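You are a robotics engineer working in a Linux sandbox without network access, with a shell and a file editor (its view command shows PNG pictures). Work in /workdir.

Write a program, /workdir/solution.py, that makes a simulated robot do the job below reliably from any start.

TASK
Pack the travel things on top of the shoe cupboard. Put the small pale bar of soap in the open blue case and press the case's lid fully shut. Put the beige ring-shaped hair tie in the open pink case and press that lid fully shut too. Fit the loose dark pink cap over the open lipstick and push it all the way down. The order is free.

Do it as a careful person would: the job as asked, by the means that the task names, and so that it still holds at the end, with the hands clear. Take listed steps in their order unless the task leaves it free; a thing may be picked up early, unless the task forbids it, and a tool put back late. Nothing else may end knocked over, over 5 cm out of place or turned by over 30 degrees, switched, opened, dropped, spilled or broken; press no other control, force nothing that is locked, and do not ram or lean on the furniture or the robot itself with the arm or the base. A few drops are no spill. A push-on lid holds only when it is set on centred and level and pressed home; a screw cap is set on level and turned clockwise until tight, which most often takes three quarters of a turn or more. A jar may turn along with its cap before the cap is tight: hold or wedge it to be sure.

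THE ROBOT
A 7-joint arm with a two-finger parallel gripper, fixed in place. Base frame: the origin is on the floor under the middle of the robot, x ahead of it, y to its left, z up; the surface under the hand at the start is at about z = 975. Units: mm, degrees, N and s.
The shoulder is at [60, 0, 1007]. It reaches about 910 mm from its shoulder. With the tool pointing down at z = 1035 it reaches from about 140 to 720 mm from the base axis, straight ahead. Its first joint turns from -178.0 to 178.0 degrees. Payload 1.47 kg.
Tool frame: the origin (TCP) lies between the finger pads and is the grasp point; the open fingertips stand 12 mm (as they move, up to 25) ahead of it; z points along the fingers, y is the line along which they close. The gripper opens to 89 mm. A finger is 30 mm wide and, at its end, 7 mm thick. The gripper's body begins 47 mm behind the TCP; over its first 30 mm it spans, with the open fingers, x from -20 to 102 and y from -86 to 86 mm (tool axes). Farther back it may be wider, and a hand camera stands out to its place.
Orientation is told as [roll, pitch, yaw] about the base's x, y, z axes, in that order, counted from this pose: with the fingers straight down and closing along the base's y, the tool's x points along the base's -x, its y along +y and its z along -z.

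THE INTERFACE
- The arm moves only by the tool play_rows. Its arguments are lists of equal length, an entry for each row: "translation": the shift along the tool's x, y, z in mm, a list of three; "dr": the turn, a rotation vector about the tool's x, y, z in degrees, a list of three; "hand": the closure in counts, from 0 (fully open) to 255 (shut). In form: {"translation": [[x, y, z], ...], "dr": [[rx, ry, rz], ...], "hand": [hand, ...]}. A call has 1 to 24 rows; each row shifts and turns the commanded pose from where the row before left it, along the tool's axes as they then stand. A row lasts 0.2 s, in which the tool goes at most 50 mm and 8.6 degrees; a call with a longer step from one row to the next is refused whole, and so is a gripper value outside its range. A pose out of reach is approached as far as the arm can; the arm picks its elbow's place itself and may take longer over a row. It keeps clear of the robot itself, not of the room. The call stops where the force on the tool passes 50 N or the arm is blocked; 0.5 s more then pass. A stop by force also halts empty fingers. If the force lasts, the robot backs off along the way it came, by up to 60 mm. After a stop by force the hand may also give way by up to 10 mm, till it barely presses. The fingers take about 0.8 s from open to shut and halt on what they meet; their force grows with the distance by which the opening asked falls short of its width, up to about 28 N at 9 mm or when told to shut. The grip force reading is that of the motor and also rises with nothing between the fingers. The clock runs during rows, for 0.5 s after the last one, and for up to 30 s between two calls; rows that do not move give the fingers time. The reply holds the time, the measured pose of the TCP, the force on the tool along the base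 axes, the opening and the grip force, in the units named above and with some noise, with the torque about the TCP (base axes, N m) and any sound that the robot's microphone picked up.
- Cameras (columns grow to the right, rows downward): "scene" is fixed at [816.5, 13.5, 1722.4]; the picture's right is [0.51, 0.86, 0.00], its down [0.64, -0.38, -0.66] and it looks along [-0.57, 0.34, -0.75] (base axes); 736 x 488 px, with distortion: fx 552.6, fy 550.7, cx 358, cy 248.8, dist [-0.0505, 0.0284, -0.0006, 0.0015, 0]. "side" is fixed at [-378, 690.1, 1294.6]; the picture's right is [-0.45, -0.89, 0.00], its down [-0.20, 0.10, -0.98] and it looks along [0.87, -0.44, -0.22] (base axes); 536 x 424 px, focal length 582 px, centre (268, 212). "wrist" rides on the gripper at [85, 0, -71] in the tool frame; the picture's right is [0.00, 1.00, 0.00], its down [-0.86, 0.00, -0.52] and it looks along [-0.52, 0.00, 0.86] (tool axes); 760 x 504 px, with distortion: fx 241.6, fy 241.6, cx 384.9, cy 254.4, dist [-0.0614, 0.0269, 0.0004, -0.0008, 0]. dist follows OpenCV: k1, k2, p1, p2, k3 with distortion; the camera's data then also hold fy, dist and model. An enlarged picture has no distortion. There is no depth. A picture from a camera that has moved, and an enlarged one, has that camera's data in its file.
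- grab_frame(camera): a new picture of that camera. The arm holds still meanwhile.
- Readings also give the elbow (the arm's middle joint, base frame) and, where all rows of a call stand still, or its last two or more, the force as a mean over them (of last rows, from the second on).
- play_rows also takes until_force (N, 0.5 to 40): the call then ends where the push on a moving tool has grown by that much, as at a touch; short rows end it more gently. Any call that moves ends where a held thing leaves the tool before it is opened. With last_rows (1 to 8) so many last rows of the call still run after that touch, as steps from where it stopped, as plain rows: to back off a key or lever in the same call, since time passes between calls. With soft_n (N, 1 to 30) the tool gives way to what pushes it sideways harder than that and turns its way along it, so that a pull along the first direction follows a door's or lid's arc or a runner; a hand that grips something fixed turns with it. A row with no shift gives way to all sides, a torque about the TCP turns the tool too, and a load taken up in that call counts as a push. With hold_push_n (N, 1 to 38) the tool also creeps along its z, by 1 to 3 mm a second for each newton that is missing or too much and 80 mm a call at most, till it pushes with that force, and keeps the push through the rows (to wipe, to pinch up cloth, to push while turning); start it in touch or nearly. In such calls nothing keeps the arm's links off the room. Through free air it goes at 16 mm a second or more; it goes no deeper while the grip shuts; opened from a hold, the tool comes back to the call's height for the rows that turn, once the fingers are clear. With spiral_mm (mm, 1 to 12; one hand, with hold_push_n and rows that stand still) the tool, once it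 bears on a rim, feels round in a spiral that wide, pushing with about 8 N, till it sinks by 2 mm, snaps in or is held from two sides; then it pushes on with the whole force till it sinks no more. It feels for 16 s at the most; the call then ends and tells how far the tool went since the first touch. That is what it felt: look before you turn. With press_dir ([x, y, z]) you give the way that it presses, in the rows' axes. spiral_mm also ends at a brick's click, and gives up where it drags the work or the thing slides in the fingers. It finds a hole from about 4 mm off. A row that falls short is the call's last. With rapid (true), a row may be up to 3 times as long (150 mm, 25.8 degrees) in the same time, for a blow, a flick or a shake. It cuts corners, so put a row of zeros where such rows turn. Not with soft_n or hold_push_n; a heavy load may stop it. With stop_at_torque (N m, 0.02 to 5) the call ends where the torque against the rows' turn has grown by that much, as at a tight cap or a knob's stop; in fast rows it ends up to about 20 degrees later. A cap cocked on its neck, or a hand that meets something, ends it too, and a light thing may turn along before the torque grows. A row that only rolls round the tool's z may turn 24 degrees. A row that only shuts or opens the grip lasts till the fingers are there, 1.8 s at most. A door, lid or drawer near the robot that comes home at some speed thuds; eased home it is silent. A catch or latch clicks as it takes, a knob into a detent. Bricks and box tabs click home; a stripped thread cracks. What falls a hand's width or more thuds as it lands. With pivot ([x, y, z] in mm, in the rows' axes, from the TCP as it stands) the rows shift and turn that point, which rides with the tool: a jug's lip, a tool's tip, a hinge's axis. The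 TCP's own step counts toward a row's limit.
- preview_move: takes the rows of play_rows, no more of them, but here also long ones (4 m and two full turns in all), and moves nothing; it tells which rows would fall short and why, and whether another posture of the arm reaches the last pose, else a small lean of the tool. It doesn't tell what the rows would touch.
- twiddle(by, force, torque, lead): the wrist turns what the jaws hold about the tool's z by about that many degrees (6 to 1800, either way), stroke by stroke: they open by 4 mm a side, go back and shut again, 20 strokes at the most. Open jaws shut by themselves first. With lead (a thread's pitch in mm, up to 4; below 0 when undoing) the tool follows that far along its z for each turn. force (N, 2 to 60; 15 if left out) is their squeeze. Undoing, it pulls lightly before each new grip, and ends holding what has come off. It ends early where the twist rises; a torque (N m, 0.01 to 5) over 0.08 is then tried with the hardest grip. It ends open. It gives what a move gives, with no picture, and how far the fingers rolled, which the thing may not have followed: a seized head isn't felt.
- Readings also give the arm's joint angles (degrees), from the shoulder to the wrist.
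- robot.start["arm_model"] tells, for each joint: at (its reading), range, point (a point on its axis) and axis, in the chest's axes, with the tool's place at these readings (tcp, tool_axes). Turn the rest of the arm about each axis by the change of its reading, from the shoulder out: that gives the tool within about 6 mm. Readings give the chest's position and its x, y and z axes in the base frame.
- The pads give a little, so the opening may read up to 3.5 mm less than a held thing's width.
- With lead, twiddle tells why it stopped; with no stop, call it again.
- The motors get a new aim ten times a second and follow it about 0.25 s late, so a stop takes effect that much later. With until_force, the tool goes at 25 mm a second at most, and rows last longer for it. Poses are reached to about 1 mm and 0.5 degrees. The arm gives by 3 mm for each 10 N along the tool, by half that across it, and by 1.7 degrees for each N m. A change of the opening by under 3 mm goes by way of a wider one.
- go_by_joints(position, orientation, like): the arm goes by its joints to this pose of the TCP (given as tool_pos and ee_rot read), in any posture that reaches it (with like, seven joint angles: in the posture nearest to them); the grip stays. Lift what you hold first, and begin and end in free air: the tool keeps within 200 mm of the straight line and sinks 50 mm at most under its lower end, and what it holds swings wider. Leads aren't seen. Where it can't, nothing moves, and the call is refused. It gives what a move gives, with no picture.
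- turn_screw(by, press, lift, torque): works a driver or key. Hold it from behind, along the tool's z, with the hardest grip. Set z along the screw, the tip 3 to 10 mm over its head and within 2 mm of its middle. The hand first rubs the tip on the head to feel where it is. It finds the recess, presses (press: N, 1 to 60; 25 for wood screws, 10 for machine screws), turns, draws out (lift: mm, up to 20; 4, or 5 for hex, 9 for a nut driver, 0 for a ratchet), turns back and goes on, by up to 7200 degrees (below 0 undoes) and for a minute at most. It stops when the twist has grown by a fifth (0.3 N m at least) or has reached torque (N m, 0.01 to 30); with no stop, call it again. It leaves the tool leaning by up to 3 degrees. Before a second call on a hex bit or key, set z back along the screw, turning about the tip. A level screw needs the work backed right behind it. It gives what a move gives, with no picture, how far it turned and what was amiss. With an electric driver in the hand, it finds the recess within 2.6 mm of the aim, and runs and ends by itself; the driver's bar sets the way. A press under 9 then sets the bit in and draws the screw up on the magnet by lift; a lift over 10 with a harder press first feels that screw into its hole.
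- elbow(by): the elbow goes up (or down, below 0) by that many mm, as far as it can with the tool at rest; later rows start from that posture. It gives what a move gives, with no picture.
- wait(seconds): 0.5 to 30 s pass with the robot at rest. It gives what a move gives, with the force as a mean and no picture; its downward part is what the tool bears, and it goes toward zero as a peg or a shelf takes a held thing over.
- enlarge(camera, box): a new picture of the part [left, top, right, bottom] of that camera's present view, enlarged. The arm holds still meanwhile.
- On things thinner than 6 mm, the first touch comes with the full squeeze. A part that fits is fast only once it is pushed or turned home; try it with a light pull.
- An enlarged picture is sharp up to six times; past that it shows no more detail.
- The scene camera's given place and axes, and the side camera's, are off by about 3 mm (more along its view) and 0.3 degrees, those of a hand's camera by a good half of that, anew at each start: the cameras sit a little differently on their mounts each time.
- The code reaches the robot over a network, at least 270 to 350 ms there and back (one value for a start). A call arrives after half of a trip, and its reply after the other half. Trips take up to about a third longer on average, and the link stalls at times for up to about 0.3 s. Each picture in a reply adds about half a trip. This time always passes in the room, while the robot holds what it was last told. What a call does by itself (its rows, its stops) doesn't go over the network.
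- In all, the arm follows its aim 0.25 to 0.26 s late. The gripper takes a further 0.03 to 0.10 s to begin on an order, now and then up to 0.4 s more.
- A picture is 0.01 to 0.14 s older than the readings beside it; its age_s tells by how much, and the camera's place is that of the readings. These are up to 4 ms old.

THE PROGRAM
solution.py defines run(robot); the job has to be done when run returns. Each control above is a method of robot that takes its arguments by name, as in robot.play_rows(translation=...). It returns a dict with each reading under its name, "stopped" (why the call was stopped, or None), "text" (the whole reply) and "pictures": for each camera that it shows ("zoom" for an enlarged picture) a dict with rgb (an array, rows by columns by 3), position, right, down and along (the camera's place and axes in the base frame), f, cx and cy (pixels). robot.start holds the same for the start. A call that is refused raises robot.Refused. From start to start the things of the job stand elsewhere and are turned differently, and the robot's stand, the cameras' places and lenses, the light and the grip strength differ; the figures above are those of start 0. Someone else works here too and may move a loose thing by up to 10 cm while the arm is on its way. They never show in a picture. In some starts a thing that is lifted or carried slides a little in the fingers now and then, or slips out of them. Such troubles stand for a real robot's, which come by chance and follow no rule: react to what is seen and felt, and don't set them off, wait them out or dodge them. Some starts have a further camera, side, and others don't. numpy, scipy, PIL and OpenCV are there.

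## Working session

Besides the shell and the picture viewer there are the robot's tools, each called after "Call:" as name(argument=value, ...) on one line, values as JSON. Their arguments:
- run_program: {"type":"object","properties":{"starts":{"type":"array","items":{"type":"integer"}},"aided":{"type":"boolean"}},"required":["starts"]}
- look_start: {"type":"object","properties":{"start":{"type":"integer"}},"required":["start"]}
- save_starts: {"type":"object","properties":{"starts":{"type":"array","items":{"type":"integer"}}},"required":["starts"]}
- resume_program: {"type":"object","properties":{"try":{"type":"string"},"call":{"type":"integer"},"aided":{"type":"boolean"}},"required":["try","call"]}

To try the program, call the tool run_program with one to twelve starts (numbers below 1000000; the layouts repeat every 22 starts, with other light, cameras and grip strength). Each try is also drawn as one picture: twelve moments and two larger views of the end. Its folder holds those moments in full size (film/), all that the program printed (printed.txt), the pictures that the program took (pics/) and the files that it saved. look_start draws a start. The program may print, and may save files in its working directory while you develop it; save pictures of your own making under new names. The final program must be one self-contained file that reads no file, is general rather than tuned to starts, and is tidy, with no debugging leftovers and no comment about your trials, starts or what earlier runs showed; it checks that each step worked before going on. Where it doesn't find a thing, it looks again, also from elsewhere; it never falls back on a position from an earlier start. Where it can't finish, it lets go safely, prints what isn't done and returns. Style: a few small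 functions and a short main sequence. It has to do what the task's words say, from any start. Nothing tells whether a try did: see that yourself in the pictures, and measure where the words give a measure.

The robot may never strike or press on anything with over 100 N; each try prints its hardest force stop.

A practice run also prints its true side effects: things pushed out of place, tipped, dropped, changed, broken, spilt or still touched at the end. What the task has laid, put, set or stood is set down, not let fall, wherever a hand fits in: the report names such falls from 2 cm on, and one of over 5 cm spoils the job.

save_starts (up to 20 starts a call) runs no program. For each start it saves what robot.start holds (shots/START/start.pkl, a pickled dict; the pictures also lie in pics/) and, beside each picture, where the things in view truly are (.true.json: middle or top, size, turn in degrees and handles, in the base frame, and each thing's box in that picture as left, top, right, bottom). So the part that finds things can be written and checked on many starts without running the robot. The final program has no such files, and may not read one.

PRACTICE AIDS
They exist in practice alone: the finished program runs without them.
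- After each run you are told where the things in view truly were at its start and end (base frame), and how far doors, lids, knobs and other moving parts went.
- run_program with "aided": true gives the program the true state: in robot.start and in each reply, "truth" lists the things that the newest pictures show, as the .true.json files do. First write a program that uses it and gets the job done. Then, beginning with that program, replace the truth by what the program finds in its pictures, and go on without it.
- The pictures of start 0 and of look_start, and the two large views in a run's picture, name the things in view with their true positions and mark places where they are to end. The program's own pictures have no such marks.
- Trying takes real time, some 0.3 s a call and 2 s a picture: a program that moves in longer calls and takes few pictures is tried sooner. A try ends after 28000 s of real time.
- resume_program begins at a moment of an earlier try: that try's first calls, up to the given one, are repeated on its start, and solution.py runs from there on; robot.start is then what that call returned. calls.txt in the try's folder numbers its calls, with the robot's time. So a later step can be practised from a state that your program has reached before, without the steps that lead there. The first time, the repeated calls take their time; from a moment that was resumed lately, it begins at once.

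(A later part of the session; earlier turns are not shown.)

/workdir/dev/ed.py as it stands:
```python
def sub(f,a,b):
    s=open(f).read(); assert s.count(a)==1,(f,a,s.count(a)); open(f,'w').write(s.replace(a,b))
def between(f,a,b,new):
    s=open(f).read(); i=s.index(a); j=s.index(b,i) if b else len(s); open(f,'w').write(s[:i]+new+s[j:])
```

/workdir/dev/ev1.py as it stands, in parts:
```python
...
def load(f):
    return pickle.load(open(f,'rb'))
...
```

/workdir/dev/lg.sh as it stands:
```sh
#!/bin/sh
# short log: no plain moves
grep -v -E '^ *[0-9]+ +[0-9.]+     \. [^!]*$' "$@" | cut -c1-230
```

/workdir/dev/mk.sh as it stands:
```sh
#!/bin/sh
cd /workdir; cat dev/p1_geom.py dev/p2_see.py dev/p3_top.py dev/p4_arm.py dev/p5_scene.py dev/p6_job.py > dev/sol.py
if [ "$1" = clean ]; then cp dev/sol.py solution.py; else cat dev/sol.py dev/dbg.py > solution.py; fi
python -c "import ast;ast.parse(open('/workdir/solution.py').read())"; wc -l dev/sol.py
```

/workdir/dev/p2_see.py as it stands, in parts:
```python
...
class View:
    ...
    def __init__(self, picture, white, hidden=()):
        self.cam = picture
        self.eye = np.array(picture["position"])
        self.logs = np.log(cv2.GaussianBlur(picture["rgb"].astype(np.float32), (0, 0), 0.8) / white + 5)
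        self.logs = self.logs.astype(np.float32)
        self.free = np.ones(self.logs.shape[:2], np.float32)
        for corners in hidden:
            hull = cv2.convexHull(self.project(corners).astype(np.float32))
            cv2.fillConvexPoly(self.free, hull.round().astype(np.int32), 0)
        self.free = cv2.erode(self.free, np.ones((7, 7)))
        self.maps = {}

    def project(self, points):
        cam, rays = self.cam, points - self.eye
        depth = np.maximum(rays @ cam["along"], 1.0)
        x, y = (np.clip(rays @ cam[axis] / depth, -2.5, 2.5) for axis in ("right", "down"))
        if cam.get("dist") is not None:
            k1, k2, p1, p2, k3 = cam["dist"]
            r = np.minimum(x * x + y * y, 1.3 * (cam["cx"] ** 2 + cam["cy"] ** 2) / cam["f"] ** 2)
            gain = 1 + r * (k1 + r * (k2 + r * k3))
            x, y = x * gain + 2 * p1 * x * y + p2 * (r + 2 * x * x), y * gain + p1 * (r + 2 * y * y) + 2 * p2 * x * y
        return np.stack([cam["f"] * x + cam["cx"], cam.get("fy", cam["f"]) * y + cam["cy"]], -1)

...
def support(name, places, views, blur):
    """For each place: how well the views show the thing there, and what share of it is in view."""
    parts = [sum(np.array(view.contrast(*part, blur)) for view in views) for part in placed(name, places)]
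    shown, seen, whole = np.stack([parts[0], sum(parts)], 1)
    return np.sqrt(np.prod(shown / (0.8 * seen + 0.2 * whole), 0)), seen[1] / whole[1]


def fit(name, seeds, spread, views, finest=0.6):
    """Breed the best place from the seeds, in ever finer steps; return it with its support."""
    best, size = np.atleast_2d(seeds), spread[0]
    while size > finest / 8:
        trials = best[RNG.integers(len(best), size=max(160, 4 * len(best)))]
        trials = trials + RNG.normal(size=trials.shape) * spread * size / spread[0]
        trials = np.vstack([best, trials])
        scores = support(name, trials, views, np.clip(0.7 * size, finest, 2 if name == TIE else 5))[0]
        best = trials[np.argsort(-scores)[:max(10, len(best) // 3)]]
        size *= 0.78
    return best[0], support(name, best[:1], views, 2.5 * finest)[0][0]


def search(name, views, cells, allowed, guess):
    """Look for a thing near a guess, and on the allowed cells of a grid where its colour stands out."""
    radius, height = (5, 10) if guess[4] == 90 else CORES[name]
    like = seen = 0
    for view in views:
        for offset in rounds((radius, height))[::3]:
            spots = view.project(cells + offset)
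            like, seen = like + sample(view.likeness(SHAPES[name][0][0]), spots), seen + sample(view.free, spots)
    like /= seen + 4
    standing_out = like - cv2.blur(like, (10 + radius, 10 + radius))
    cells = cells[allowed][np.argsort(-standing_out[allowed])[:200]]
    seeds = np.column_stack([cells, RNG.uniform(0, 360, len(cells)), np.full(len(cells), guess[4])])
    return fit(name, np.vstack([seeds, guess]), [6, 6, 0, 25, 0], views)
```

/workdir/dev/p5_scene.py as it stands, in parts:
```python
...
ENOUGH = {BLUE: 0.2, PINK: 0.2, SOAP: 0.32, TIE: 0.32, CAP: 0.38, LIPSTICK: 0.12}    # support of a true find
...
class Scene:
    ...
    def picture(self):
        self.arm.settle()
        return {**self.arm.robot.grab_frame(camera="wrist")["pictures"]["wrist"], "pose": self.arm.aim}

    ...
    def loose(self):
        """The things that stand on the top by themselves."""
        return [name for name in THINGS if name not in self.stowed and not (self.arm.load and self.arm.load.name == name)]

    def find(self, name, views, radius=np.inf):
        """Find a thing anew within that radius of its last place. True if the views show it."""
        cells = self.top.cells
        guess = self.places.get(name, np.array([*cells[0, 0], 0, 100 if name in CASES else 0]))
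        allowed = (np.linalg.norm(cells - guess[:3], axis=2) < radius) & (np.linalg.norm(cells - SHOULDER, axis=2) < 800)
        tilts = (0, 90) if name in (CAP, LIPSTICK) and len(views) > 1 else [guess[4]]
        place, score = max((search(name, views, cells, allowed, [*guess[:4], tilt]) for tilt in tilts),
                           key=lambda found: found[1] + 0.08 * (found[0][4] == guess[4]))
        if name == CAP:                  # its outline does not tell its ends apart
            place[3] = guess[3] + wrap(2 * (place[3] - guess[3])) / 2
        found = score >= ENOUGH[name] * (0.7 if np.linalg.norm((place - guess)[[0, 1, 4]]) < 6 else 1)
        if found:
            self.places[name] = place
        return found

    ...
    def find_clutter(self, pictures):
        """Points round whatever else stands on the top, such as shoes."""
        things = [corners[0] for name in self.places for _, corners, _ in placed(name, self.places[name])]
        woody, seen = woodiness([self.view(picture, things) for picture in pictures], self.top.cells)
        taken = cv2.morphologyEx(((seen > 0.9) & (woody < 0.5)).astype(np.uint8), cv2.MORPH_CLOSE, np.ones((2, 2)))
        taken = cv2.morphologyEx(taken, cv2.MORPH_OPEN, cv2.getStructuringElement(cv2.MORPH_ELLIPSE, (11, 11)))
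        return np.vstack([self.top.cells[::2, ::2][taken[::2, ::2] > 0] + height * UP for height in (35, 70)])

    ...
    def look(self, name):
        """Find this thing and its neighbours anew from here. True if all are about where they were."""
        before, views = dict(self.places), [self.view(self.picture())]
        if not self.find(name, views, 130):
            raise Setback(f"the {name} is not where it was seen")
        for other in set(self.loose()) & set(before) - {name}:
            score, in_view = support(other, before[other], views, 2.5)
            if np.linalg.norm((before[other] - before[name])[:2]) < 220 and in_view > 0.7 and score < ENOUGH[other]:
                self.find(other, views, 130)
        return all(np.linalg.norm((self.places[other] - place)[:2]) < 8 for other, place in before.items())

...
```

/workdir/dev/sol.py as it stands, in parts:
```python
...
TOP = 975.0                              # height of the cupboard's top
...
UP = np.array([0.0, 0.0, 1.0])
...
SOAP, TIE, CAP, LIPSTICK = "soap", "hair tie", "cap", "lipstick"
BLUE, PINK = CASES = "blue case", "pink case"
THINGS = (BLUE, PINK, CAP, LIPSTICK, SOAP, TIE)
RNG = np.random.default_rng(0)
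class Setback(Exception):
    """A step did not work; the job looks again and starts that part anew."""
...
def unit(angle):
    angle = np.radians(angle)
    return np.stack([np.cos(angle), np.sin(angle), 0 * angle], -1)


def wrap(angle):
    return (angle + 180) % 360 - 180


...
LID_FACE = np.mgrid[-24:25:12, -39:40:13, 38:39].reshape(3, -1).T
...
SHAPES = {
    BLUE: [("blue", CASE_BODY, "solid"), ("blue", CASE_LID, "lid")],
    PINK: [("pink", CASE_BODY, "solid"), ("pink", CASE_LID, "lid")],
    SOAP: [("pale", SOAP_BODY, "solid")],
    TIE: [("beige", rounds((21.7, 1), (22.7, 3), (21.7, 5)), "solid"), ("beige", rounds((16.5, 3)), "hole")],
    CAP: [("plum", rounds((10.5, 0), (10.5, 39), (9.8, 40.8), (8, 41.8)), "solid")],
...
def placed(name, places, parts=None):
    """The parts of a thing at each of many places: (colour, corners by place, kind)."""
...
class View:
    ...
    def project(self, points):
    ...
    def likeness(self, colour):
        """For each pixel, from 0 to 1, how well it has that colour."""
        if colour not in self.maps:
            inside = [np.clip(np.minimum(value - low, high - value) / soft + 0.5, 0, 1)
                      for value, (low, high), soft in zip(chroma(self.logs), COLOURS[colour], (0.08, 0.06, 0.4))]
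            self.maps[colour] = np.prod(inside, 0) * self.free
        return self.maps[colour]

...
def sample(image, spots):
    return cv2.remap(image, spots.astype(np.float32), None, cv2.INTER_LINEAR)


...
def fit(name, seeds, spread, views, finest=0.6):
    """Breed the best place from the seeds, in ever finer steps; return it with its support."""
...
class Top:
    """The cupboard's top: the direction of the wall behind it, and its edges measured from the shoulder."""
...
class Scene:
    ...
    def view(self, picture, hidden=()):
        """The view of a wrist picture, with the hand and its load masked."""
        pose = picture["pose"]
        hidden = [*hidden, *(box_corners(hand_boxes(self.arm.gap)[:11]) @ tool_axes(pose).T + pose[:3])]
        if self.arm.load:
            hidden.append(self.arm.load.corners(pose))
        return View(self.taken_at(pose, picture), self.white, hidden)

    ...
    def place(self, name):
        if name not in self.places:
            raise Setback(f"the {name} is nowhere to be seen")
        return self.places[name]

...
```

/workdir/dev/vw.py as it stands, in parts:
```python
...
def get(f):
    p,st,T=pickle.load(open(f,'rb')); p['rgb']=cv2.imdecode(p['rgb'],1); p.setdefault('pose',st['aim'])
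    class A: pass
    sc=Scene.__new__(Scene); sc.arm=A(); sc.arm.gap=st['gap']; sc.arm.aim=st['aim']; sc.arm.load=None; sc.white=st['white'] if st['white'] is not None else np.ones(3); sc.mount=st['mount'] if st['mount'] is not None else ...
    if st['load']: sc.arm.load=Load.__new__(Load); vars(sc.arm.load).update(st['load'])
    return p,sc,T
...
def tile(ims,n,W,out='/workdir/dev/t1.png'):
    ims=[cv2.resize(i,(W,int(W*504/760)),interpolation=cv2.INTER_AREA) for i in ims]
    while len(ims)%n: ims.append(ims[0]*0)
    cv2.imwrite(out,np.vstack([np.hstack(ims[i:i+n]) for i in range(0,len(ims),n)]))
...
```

View /workdir/runs/018_start47/film.png

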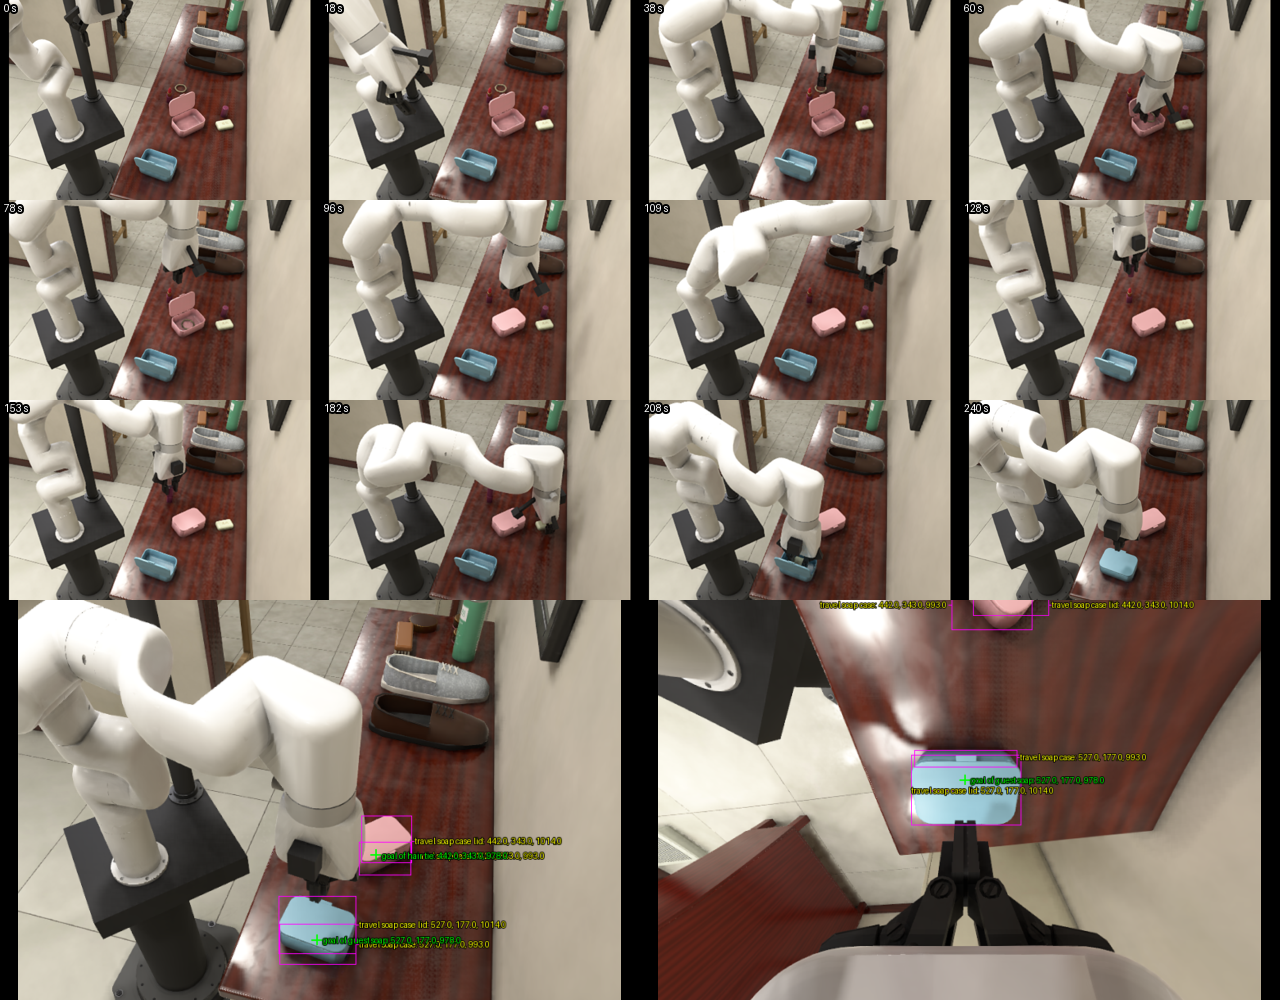

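```bash
cd /workdir; sh dev/lg.sh runs/015_start17/log.txt | grep -v elbow | sed -n '10,30p' | cut -c1-150; cd runs/015_start17; python ../../dev/vw.py 2 700 v022.pk v026.pk
```

```text
  9   13.0 top 45.00 345 [-672, 264] mount [1.9, 0.8, -2.8] white [11.0, 10.2, 8.8] clutter 1598
  9   13.0 == pick soap
 12   22.7   fit soap 1 0.83 [553.2, 366.6, 975.0, 300.5, 0.0] err 0.9 -1
 16   30.2   fit soap 1 0.64 [552.9, 367.6, 975.0, 299.9, 0.0] err 1.3 -1
 16   30.2 plan soap [552.2, 366.0, 1006.0, 30.5, 17.2, 10.1] rel -6.15 20 53
 18   34.5   lowered -0.85
 19   36.7 == put_in blue case
 22   42.5   fit blue case 1 0.53 [602.9, 215.7, 975.0, -18.0, 100.0] err 11.4 -180
 26   48.9   fit blue case 1 0.57 [591.6, 218.2, 975.0, -18.2, 100.0] err 0.9 180
 30   53.9   fit blue case 1 0.56 [591.4, 218.4, 975.0, -18.0, 100.0] err 0.8 180
 34   61.9   fit blue case 1 0.30 [591.6, 221.1, 975.0, -17.9, 100.0] err 2.1 -180
 34   61.9 plan blue case [595.0, 217.2, 1011.3, -18.0, 4.8, -1.5] rel -40.14
 36   66.2     . 9 {'until_force': 2} [594.0, 217.2, 1013.9] F [-0.6, -1.2, -0.3] g 52.80 26.60 j 34 17 -12 89 40  !! stopped in row 5: the force on t
 36   66.2   lowered 2.60
 38   71.0 == check_inside soap blue case
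 41   73.5   TRUTH soap [594.0, 219.0, 1030.0, 72.0, 12.0] -> [594.0, 217.0, 988.0, 72.0, 0.0]
 41   73.5   fit soap 1 0.53 [589.3, 216.0, 975.0, 252.0, 0.0] err 4.8 0
 41   73.5 == shut_lid blue case
 44   78.4   fit blue case 1 0.56 [591.2, 218.6, 975.0, 162.0, 100.0] err 0.9 0
 47   89.1 plan blue case [663.7, 195.1, 1089.2, 162.0, 3.8, 1.2] rel 144.11
 49   98.6     . 16 {'until_force': 10} [584.7, 221.1, 1040.4] F [0.3, -1.1, 0.7] g 0.00 20.80 j 17 18 8 82 -138  !! heard: click stopped in row 15: t
```

View /workdir/dev/t1.png

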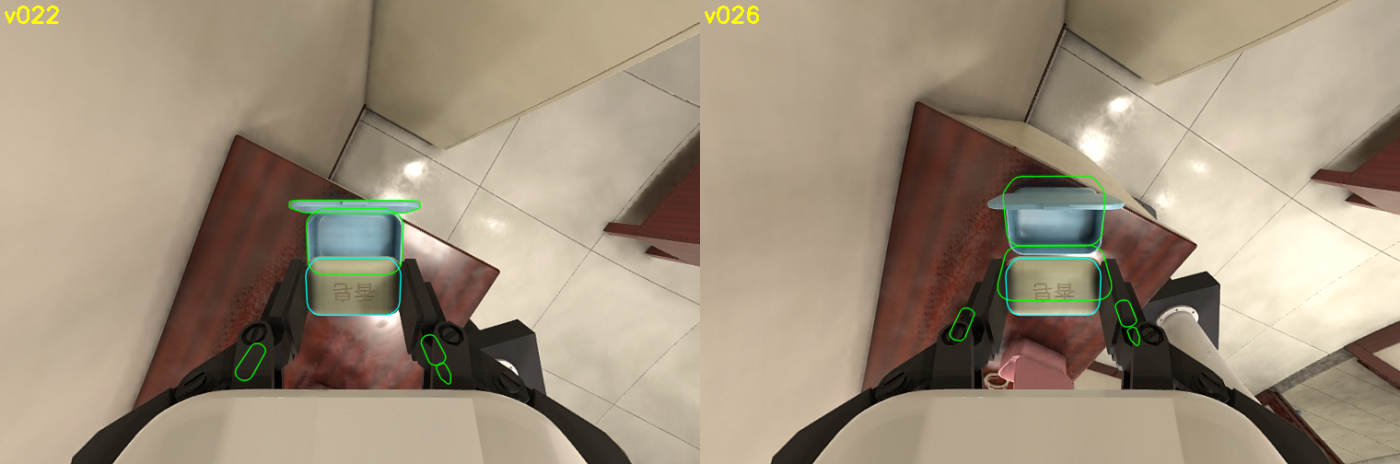

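```bash
cd /workdir; cat > dev/ev9.py <<'E'
import sys,glob,re; sys.path.insert(0,'/workdir/dev')
from vw import *
rows=[]
for d in sorted(glob.glob('/workdir/runs/01[58]_start*')):
    for l in open(d+'/log.txt'):
        m=re.match(r' *(\d+) .* fit (blue case|pink case) (\d) ',l)
        if not m: continue
        n=int(m[1]); name=m[2]; k=int(m[3])
        fs=[f for f in sorted(glob.glob(d+'/v*.pk')) if int(f[-6:-3])<=n][-k:]
        got=[get(f) for f in fs]; p,sc,T=got[-1]
        if k==3: _,sc,T=get(sorted(glob.glob(d+'/v*.pk'))[3])
        if name not in T: continue
        if k==3: sc.arm.gap=89
        views=[sc.view(g[0]) for g in got]
        t=np.array([*T[name][:2],TOP,T[name][3],100.])
        a=fit(name,np.tile(t,(10,1)),[3,3,0,3,0],views)[1]; t[3]+=180
        b=fit(name,np.tile(t,(30,1)),[10,10,0,8,0],views)[1]
        rows.append((a-b,d[-10:],n,name,k,round(a,2),round(b,2)))
rows.sort()
for r in rows[:14]: print(r[1:])
print(len(rows)); print([r[1:] for r in rows if r[4]==3][:6])
E
timeout 560 python dev/ev9.py
```

```text
('15_start17', 22, 'blue case', 1, np.float32(0.38), np.float32(0.52))
('15_start17', 26, 'blue case', 1, np.float32(0.53), np.float32(0.56))
('15_start17', 30, 'blue case', 1, np.float32(0.57), np.float32(0.56))
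('015_start4', 68, 'pink case', 3, np.float32(0.43), np.float32(0.42))
('015_start9', 57, 'pink case', 1, np.float32(0.52), np.float32(0.51))
('18_start18', 11, 'pink case', 3, np.float32(0.3), np.float32(0.29))
('18_start44', 36, 'blue case', 1, np.float32(0.6), np.float32(0.58))
('18_start46', 25, 'blue case', 1, np.float32(0.6), np.float32(0.57))
('18_start19', 13, 'pink case', 3, np.float32(0.33), np.float32(0.29))
('018_start1', 11, 'pink case', 3, np.float32(0.44), np.float32(0.4))
('18_start21', 59, 'pink case', 1, np.float32(0.44), np.float32(0.39))
('018_start5', 11, 'pink case', 3, np.float32(0.36), np.float32(0.31))
('15_start15', 9, 'pink case', 3, np.float32(0.39), np.float32(0.34))
('15_start11', 9, 'pink case', 3, np.float32(0.37), np.float32(0.33))
195
[('015_start4', 68, 'pink case', 3, np.float32(0.43), np.float32(0.42)), ('18_start18', 11, 'pink case', 3, np.float32(0.3), np.float32(0.29)), ('18_start19', 13, 'pink case', 3, np.float32(0.33), np.float32(0.29)), ('018_start1', 11, 'pink case', 3, np.float32(0.44), np.float32(0.4)), ('018_start5', 11, 'pink case', 3, np.float32(0.36), np.float32(0.31)), ('15_start15', 9, 'pink case', 3, np.float32(0.39), np.float32(0.34))]
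```

```bash
cd /workdir; cat > dev/ev9.py <<'E'
import sys,glob,re; sys.path.insert(0,'/workdir/dev')
from vw import *
def lid_colour(name, place, views):
    colour, face, _ = next(placed(name, place, [(SHAPES[name][0][0], LID_FACE, "lid")]))
    return np.mean([sample(view.likeness(colour), view.project(face)) for view in views])
rows=[]
for d in sorted(glob.glob('/workdir/runs/01[458]_start*')):
    for l in open(d+'/log.txt'):
        m=re.match(r' *(\d+) .* fit (blue case|pink case) (3) ',l)
        if not m: continue
        n=int(m[1]); name=m[2]; k=int(m[3])
        if n>140: continue
        fs=[f for f in sorted(glob.glob(d+'/v*.pk')) if int(f[-6:-3])<=n][-k:]
        got=[get(f) for f in fs]; p,sc,T=got[-1]
        if n<15: _,sc,T=get(sorted(glob.glob(d+'/v*.pk'))[3]); sc.arm.gap=89
        if name not in T: continue
        views=[sc.view(g[0]) for g in got]
        t=np.array([*T[name][:2],TOP,T[name][3],100.])
        pa,a=fit(name,np.tile(t,(10,1)),[3,3,0,3,0],views); t[3]+=180
        pb,b=fit(name,np.tile(t,(30,1)),[10,10,0,8,0],views)
        la,lb=lid_colour(name,pa,views),lid_colour(name,pb,views)
        rows.append((a-b+.3*(la-lb),d[-10:],n,name,'%.2f %.2f  lid %.2f %.2f'%(a,b,la,lb)))
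rows.sort()
for r in rows[:12]: print('%.2f'%r[0],*r[1:])
print(len(rows))
E
timeout 560 python dev/ev9.py
```

```text
0.02 014_start2 31 blue case 0.45 0.38  lid 0.58 0.74
0.03 014_start2 53 blue case 0.45 0.38  lid 0.61 0.74
0.05 15_start17 9 blue case 0.46 0.39  lid 0.77 0.86
0.05 014_start2 109 pink case 0.41 0.38  lid 0.56 0.52
0.05 014_start2 53 pink case 0.41 0.37  lid 0.54 0.50
0.06 014_start2 31 pink case 0.44 0.39  lid 0.56 0.52
0.07 015_start4 68 pink case 0.45 0.43  lid 0.91 0.75
0.09 18_start18 11 pink case 0.30 0.29  lid 0.55 0.30
0.14 15_start12 9 pink case 0.37 0.32  lid 0.74 0.45
0.15 018_start1 11 pink case 0.44 0.40  lid 0.93 0.56
0.15 15_start14 9 pink case 0.31 0.25  lid 0.99 0.65
0.16 15_start11 9 pink case 0.37 0.33  lid 0.66 0.29
72
```

```bash
cd /workdir; cat > dev/ev10.py <<'E'
import sys,glob,re; sys.path.insert(0,'/workdir/dev')
from vw import *
ims=[]
for d,n,name in (('014_start2',31,BLUE),('015_start17',9,BLUE),('014_start2',53,PINK),('015_start4',68,PINK),('018_start18',11,PINK)):
    d='/workdir/runs/'+d
    fs=[f for f in sorted(glob.glob(d+'/v*.pk')) if int(f[-6:-3])<=n][-3:]
    got=[get(f) for f in fs]; p,sc,T=got[-1]
    if n<15: _,sc,T=get(sorted(glob.glob(d+'/v*.pk'))[3]); sc.arm.gap=89
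    views=[sc.view(g[0]) for g in got]
    t=np.array([*T[name][:2],TOP,T[name][3],100.])
    pa,a=fit(name,np.tile(t,(10,1)),[3,3,0,3,0],views); t[3]+=180
    pb,b=fit(name,np.tile(t,(30,1)),[10,10,0,8,0],views)
    row=[]
    for v in views:
        c=v.project(pa[:3]+45*UP); M=np.float32([[2.4,0,130-2.4*c[0]],[0,2.4,130-2.4*c[1]]])
        im=cv2.warpAffine(v.cam['rgb'][:,:,::-1].copy(),M,(260,260)); lk=cv2.cvtColor(cv2.warpAffine((v.likeness(SHAPES[name][0][0])*255).astype(np.uint8),M,(260,260)),cv2.COLOR_GRAY2BGR)
        for pl,col in (pa,(0,255,0)),(pb,(0,0,255)):
            for _,cs,_ in placed(name,pl):
                cv2.polylines(lk,[cv2.convexHull((v.project(cs[0])@M[:,:2].T+M[:,2]).astype(np.float32)).astype(np.int32)],True,col,1)
        row+=[im,lk]
    ims.append(np.hstack(row))
cv2.imwrite('/workdir/dev/t1.png',np.vstack(ims))
E
python dev/ev10.py
```

```text
(no output)
```

View /workdir/dev/t1.png

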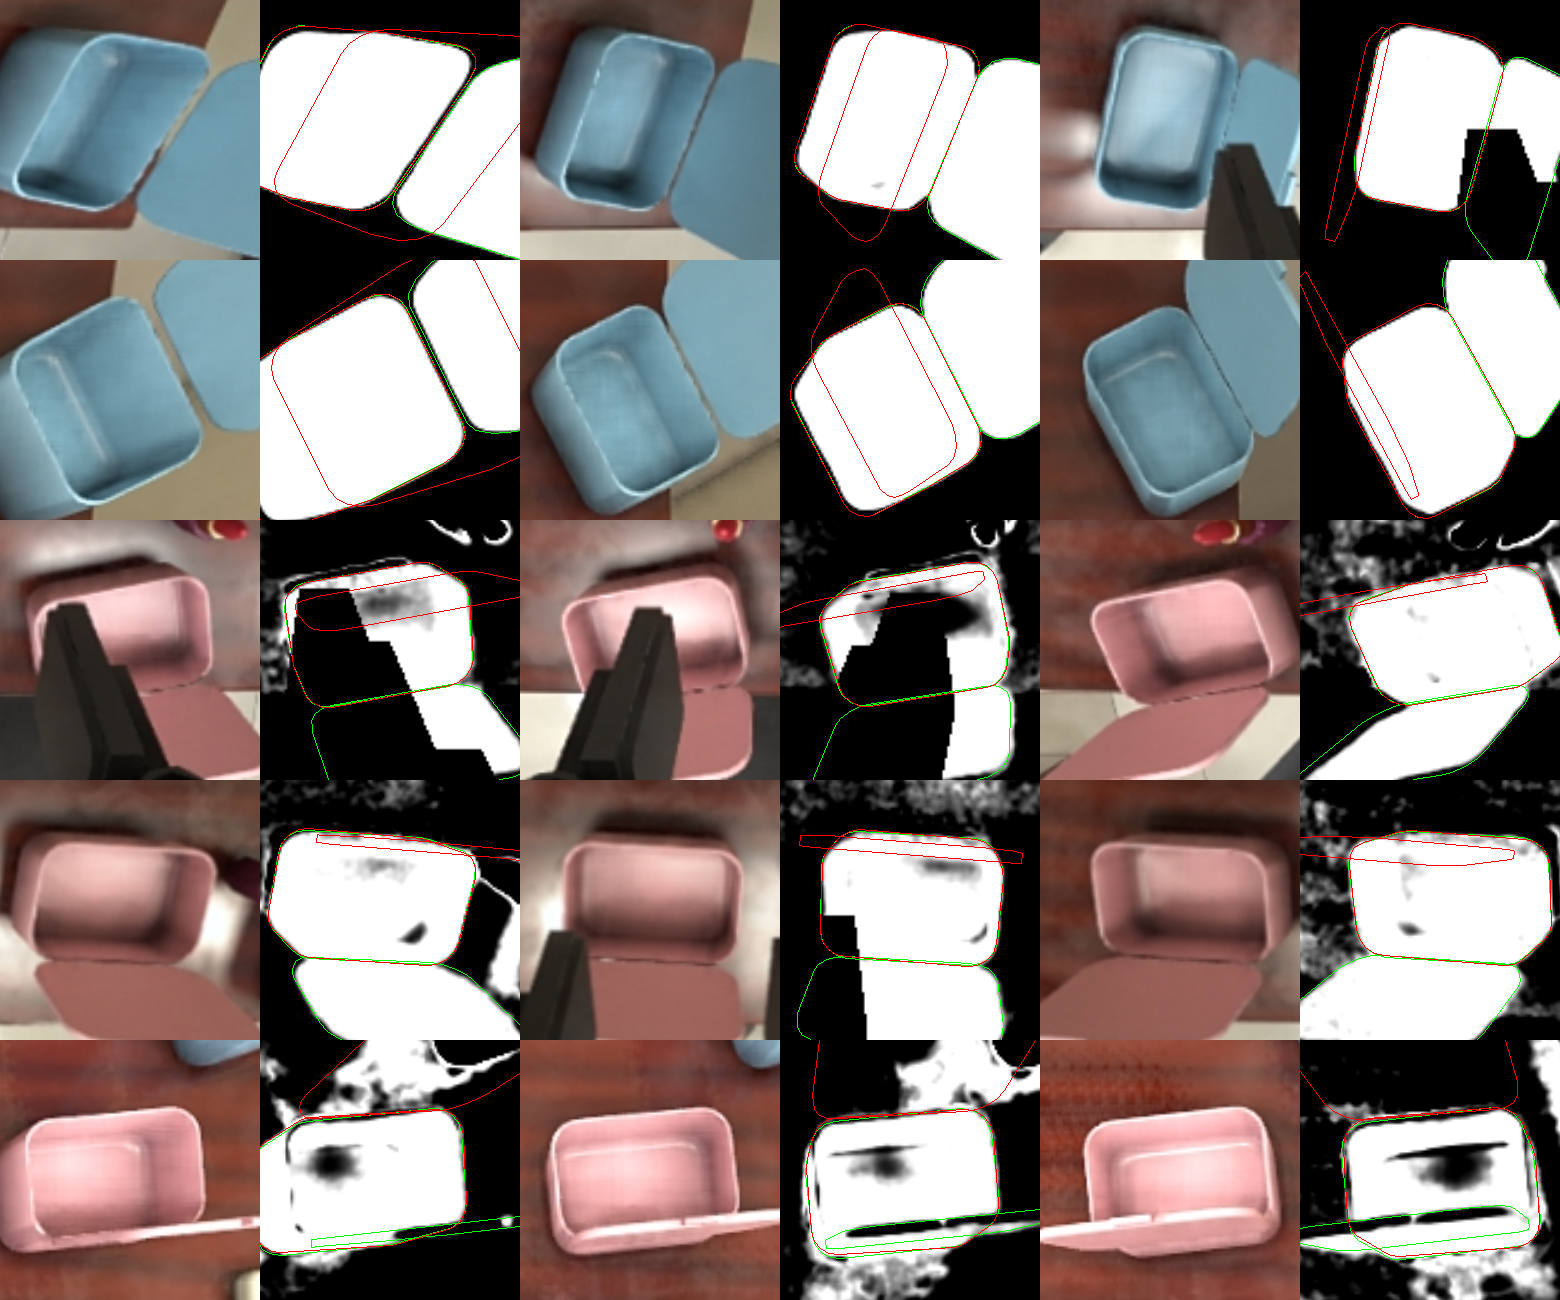

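```bash
cd /workdir/dev; cat > e1.py <<'E'
from ed import *
f='p2_see.py'
between(f,'''        self.free = np.ones(self.logs''','''    def project''','''        self.free = cv2.erode(1 - self.cover(hidden), np.ones((7, 7)))
        self.maps = {}

    def cover(self, bodies):
        """A mask of the pixels that these convex bodies take up."""
        mask = np.zeros(self.logs.shape[:2], np.float32)
        for corners in bodies:
            cv2.fillConvexPoly(mask, cv2.convexHull(self.project(corners).round().astype(np.int32)), 1)
        return mask

''')
sub(f,'''def fit(name''','''def filled(name, place, views):
    """How many more pixels with a thing's colour than without it lie within its outline at that place."""
    colour, bodies = SHAPES[name][0][0], [corners[0] for _, corners, _ in placed(name, place)]
    return sum((view.cover(bodies) * (2 * view.likeness(colour) - view.free)).sum() for view in views)


def fit(name''')
E
python e1.py; sh mk.sh; cd ..; cat > dev/ev9.py <<'E'
import sys,glob,re; sys.path.insert(0,'/workdir/dev')
from vw import *
rows=[]
for d in sorted(glob.glob('/workdir/runs/01[458]_start*')):
    for l in open(d+'/log.txt'):
        m=re.match(r' *(\d+) .* fit (blue case|pink case) (\d) [\d.]+ (\[.*\]) err',l)
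        if not m: continue
        n=int(m[1]); name=m[2]; k=int(m[3]); est=np.array(eval(m[4]))
        if n>140: continue
        fs=[f for f in sorted(glob.glob(d+'/v*.pk')) if int(f[-6:-3])<=n][-k:]
        got=[get(f) for f in fs]; p,sc,T=got[-1]
        if n<15 and k==3: _,sc,T=get(sorted(glob.glob(d+'/v*.pk'))[3]); sc.arm.gap=89
        if name not in T: continue
        views=[sc.view(g[0]) for g in got]
        t=np.array([*est[:3],T[name][3],100.])
        a=filled(name,t,views); t[3]+=180; b=filled(name,t,views)
        rows.append((b/a,d[-10:],n,name,k,int(a),int(b)))
rows.sort(reverse=True)
for k in 3,1:
    for r in [r for r in rows if r[4]==k][:8]: print('%.2f'%r[0],*r[1:])
print(len(rows), min(r[5] for r in rows))
E
timeout 560 python dev/ev9.py
```

```text
1003 dev/sol.py
0.60 014_start2 31 pink case 3 10117 6096
0.59 014_start2 53 pink case 3 9854 5799
0.59 014_start2 31 blue case 3 20726 12141
0.58 014_start2 109 pink case 3 10145 5884
0.58 014_start2 53 blue case 3 21003 12150
0.58 015_start4 68 pink case 3 17820 10307
0.46 014_start9 131 pink case 3 18933 8720
0.45 014_start9 109 pink case 3 18936 8604
1.66 15_start17 22 blue case 1 3480 5761
0.97 15_start17 26 blue case 1 6997 6802
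0.86 15_start17 30 blue case 1 7040 6045
0.85 015_start9 57 pink case 1 8469 7228
0.83 18_start18 34 blue case 1 8733 7281
0.81 015_start3 82 blue case 1 9563 7754
0.79 18_start19 36 blue case 1 9137 7248
0.79 15_start16 22 blue case 1 9165 7231
194 2964
```

```bash
cd /workdir/dev; cat > e1.py <<'E'
from ed import *
f='p2_see.py'
between(f,'''    seeds = np.column_stack([cells, RNG''',None,'''    yaws = guess[3] + RNG.uniform(-1, 1, len(cells)) * (180 if len(views) > 1 else 30)
    seeds = np.column_stack([cells, yaws, np.full(len(cells), guess[4])])
    return fit(name, np.vstack([seeds, guess]), [6, 6, 0, 25, 0], views)


def locate(name, views, cells, allowed, guess):
    """The best place of a thing, with its support. It takes several views to tell that its posture has changed."""
    found = search(name, views, cells, allowed, guess)
    if len(views) > 1 and name in (CAP, LIPSTICK):
        other = search(name, views, cells, allowed, [*guess[:4], 90 - guess[4]])
        return other if other[1] > found[1] + 0.08 else found
    if len(views) > 1 and name in CASES:
        other = fit(name, np.tile(found[0] + [0, 0, 0, 180, 0], (30, 1)), [10, 10, 0, 8, 0], views)
        return max(found, other, key=lambda f: filled(name, f[0], views) * (10 + unit(f[0][3]) @ unit(guess[3])))
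    return found
''')
f='p5_scene.py'
between(f,'''        tilts = (0, 90) if''','''        if name == CAP:  ''','''        place, score = locate(name, views, cells, allowed, guess)
''')
sub(f,'''    def find(self''','''    def bodies(self, *left_out):
        return [corners[0] for name, place in self.places.items() if name not in left_out
                for _, corners, _ in placed(name, place)]

    def find(self''')
sub(f,'''        things = [corners[0] for name in self.places for _, corners, _ in placed(name, self.places[name])]
''','')
sub(f,'self.view(picture, things) for','self.view(picture, self.bodies()) for')
between(f,'''        before, views = dict(self.places)''','''        return all(np.linalg.norm((self.places[other]''','''        before, picture = dict(self.places), self.picture()
        if not self.find(name, [self.view(picture)], 130):
            raise Setback(f"the {name} is not where it was seen")
        for other in set(self.loose()) & set(before) - {name}:
            views = [self.view(picture, self.bodies(other))]
            score, in_view = support(other, before[other], views, 2.5)
            if np.linalg.norm((before[other] - before[name])[:2]) < 220 and in_view > 0.7 and score < ENOUGH[other]:
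                self.find(other, views, 130)
''')
E
python e1.py; sh mk.sh; cd ..; cat > dev/t.py <<'E'
import sys,glob,time; sys.path.insert(0,'/workdir/dev')
from vw import *
for d,ns in (('015_start17',(22,26,30)),('015_start9',(57,))):
  for n in ns:
    p,sc,T=get('/workdir/runs/%s/v%03d.pk'%(d,n)); pl,cl,tp=pickle.load(open('/workdir/runs/%s/scene.pk'%d,'rb')); sc.top=Top.__new__(Top); vars(sc.top).update(tp); sc.places=pl
    name=BLUE if '17' in d else PINK
    print(sc.find(name,[sc.view(p)],130),sc.places[name].round(1),T[name])
for d in ('015_start17','018_start18','018_start19','015_start12'):
    fs=sorted(glob.glob('/workdir/runs/%s/v*.pk'%d)); _,sc,T=get(fs[3]); sc.arm.gap=89; pl,cl,tp=pickle.load(open('/workdir/runs/%s/scene.pk'%d,'rb')); sc.top=Top.__new__(Top); vars(sc.top).update(tp); sc.places={}
    views=[sc.view(get(f)[0]) for f in fs[:3]]; t0=time.time()
    for n in THINGS: 
        ok=sc.find(n,views); print(n[:4],ok,'%.1f'%np.hypot(*(sc.places[n]-pl[n])[:2]),round(wrap(sc.places[n][3]-T[n][3])) if n in CASES else sc.places[n][4],end='; ')
    print('%.1f s'%(time.time()-t0))
E
python dev/t.py
```

```text
1017 dev/sol.py
True [601.8 215.1 975.  161.8 100. ] [ 592.  219.  993. -198.    0.]
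True [591.6 218.3 975.  161.7 100. ] [ 592.  219.  993. -198.    0.]
True [591.4 218.4 975.  162.  100. ] [ 592.  219.  993. -198.    0.]
True [243.9 397.6 975.  279.6 100. ] [244. 398. 993. -79.   0.]
blue True 0.1 0; pink True 0.0 0; cap True 0.0 0.0; lips True 0.1 0.0; soap True 0.0 0.0; hair True 0.0 0.0; 4.3 s
blue True 0.0 -1; pink True 0.1 0; cap True 0.1 0.0; lips True 0.0 0.0; soap True 0.1 0.0; hair True 0.0 0.0; 4.1 s
blue True 0.0 -1; pink True 0.1 0; cap True 0.1 0.0; lips True 0.1 0.0; soap True 0.0 0.0; hair True 0.1 0.0; 4.7 s
blue True 0.1 0; pink True 0.2 -1; cap True 0.1 0.0; lips True 0.0 0.0; soap True 0.1 0.0; hair True 0.1 0.0; 4.7 s
```

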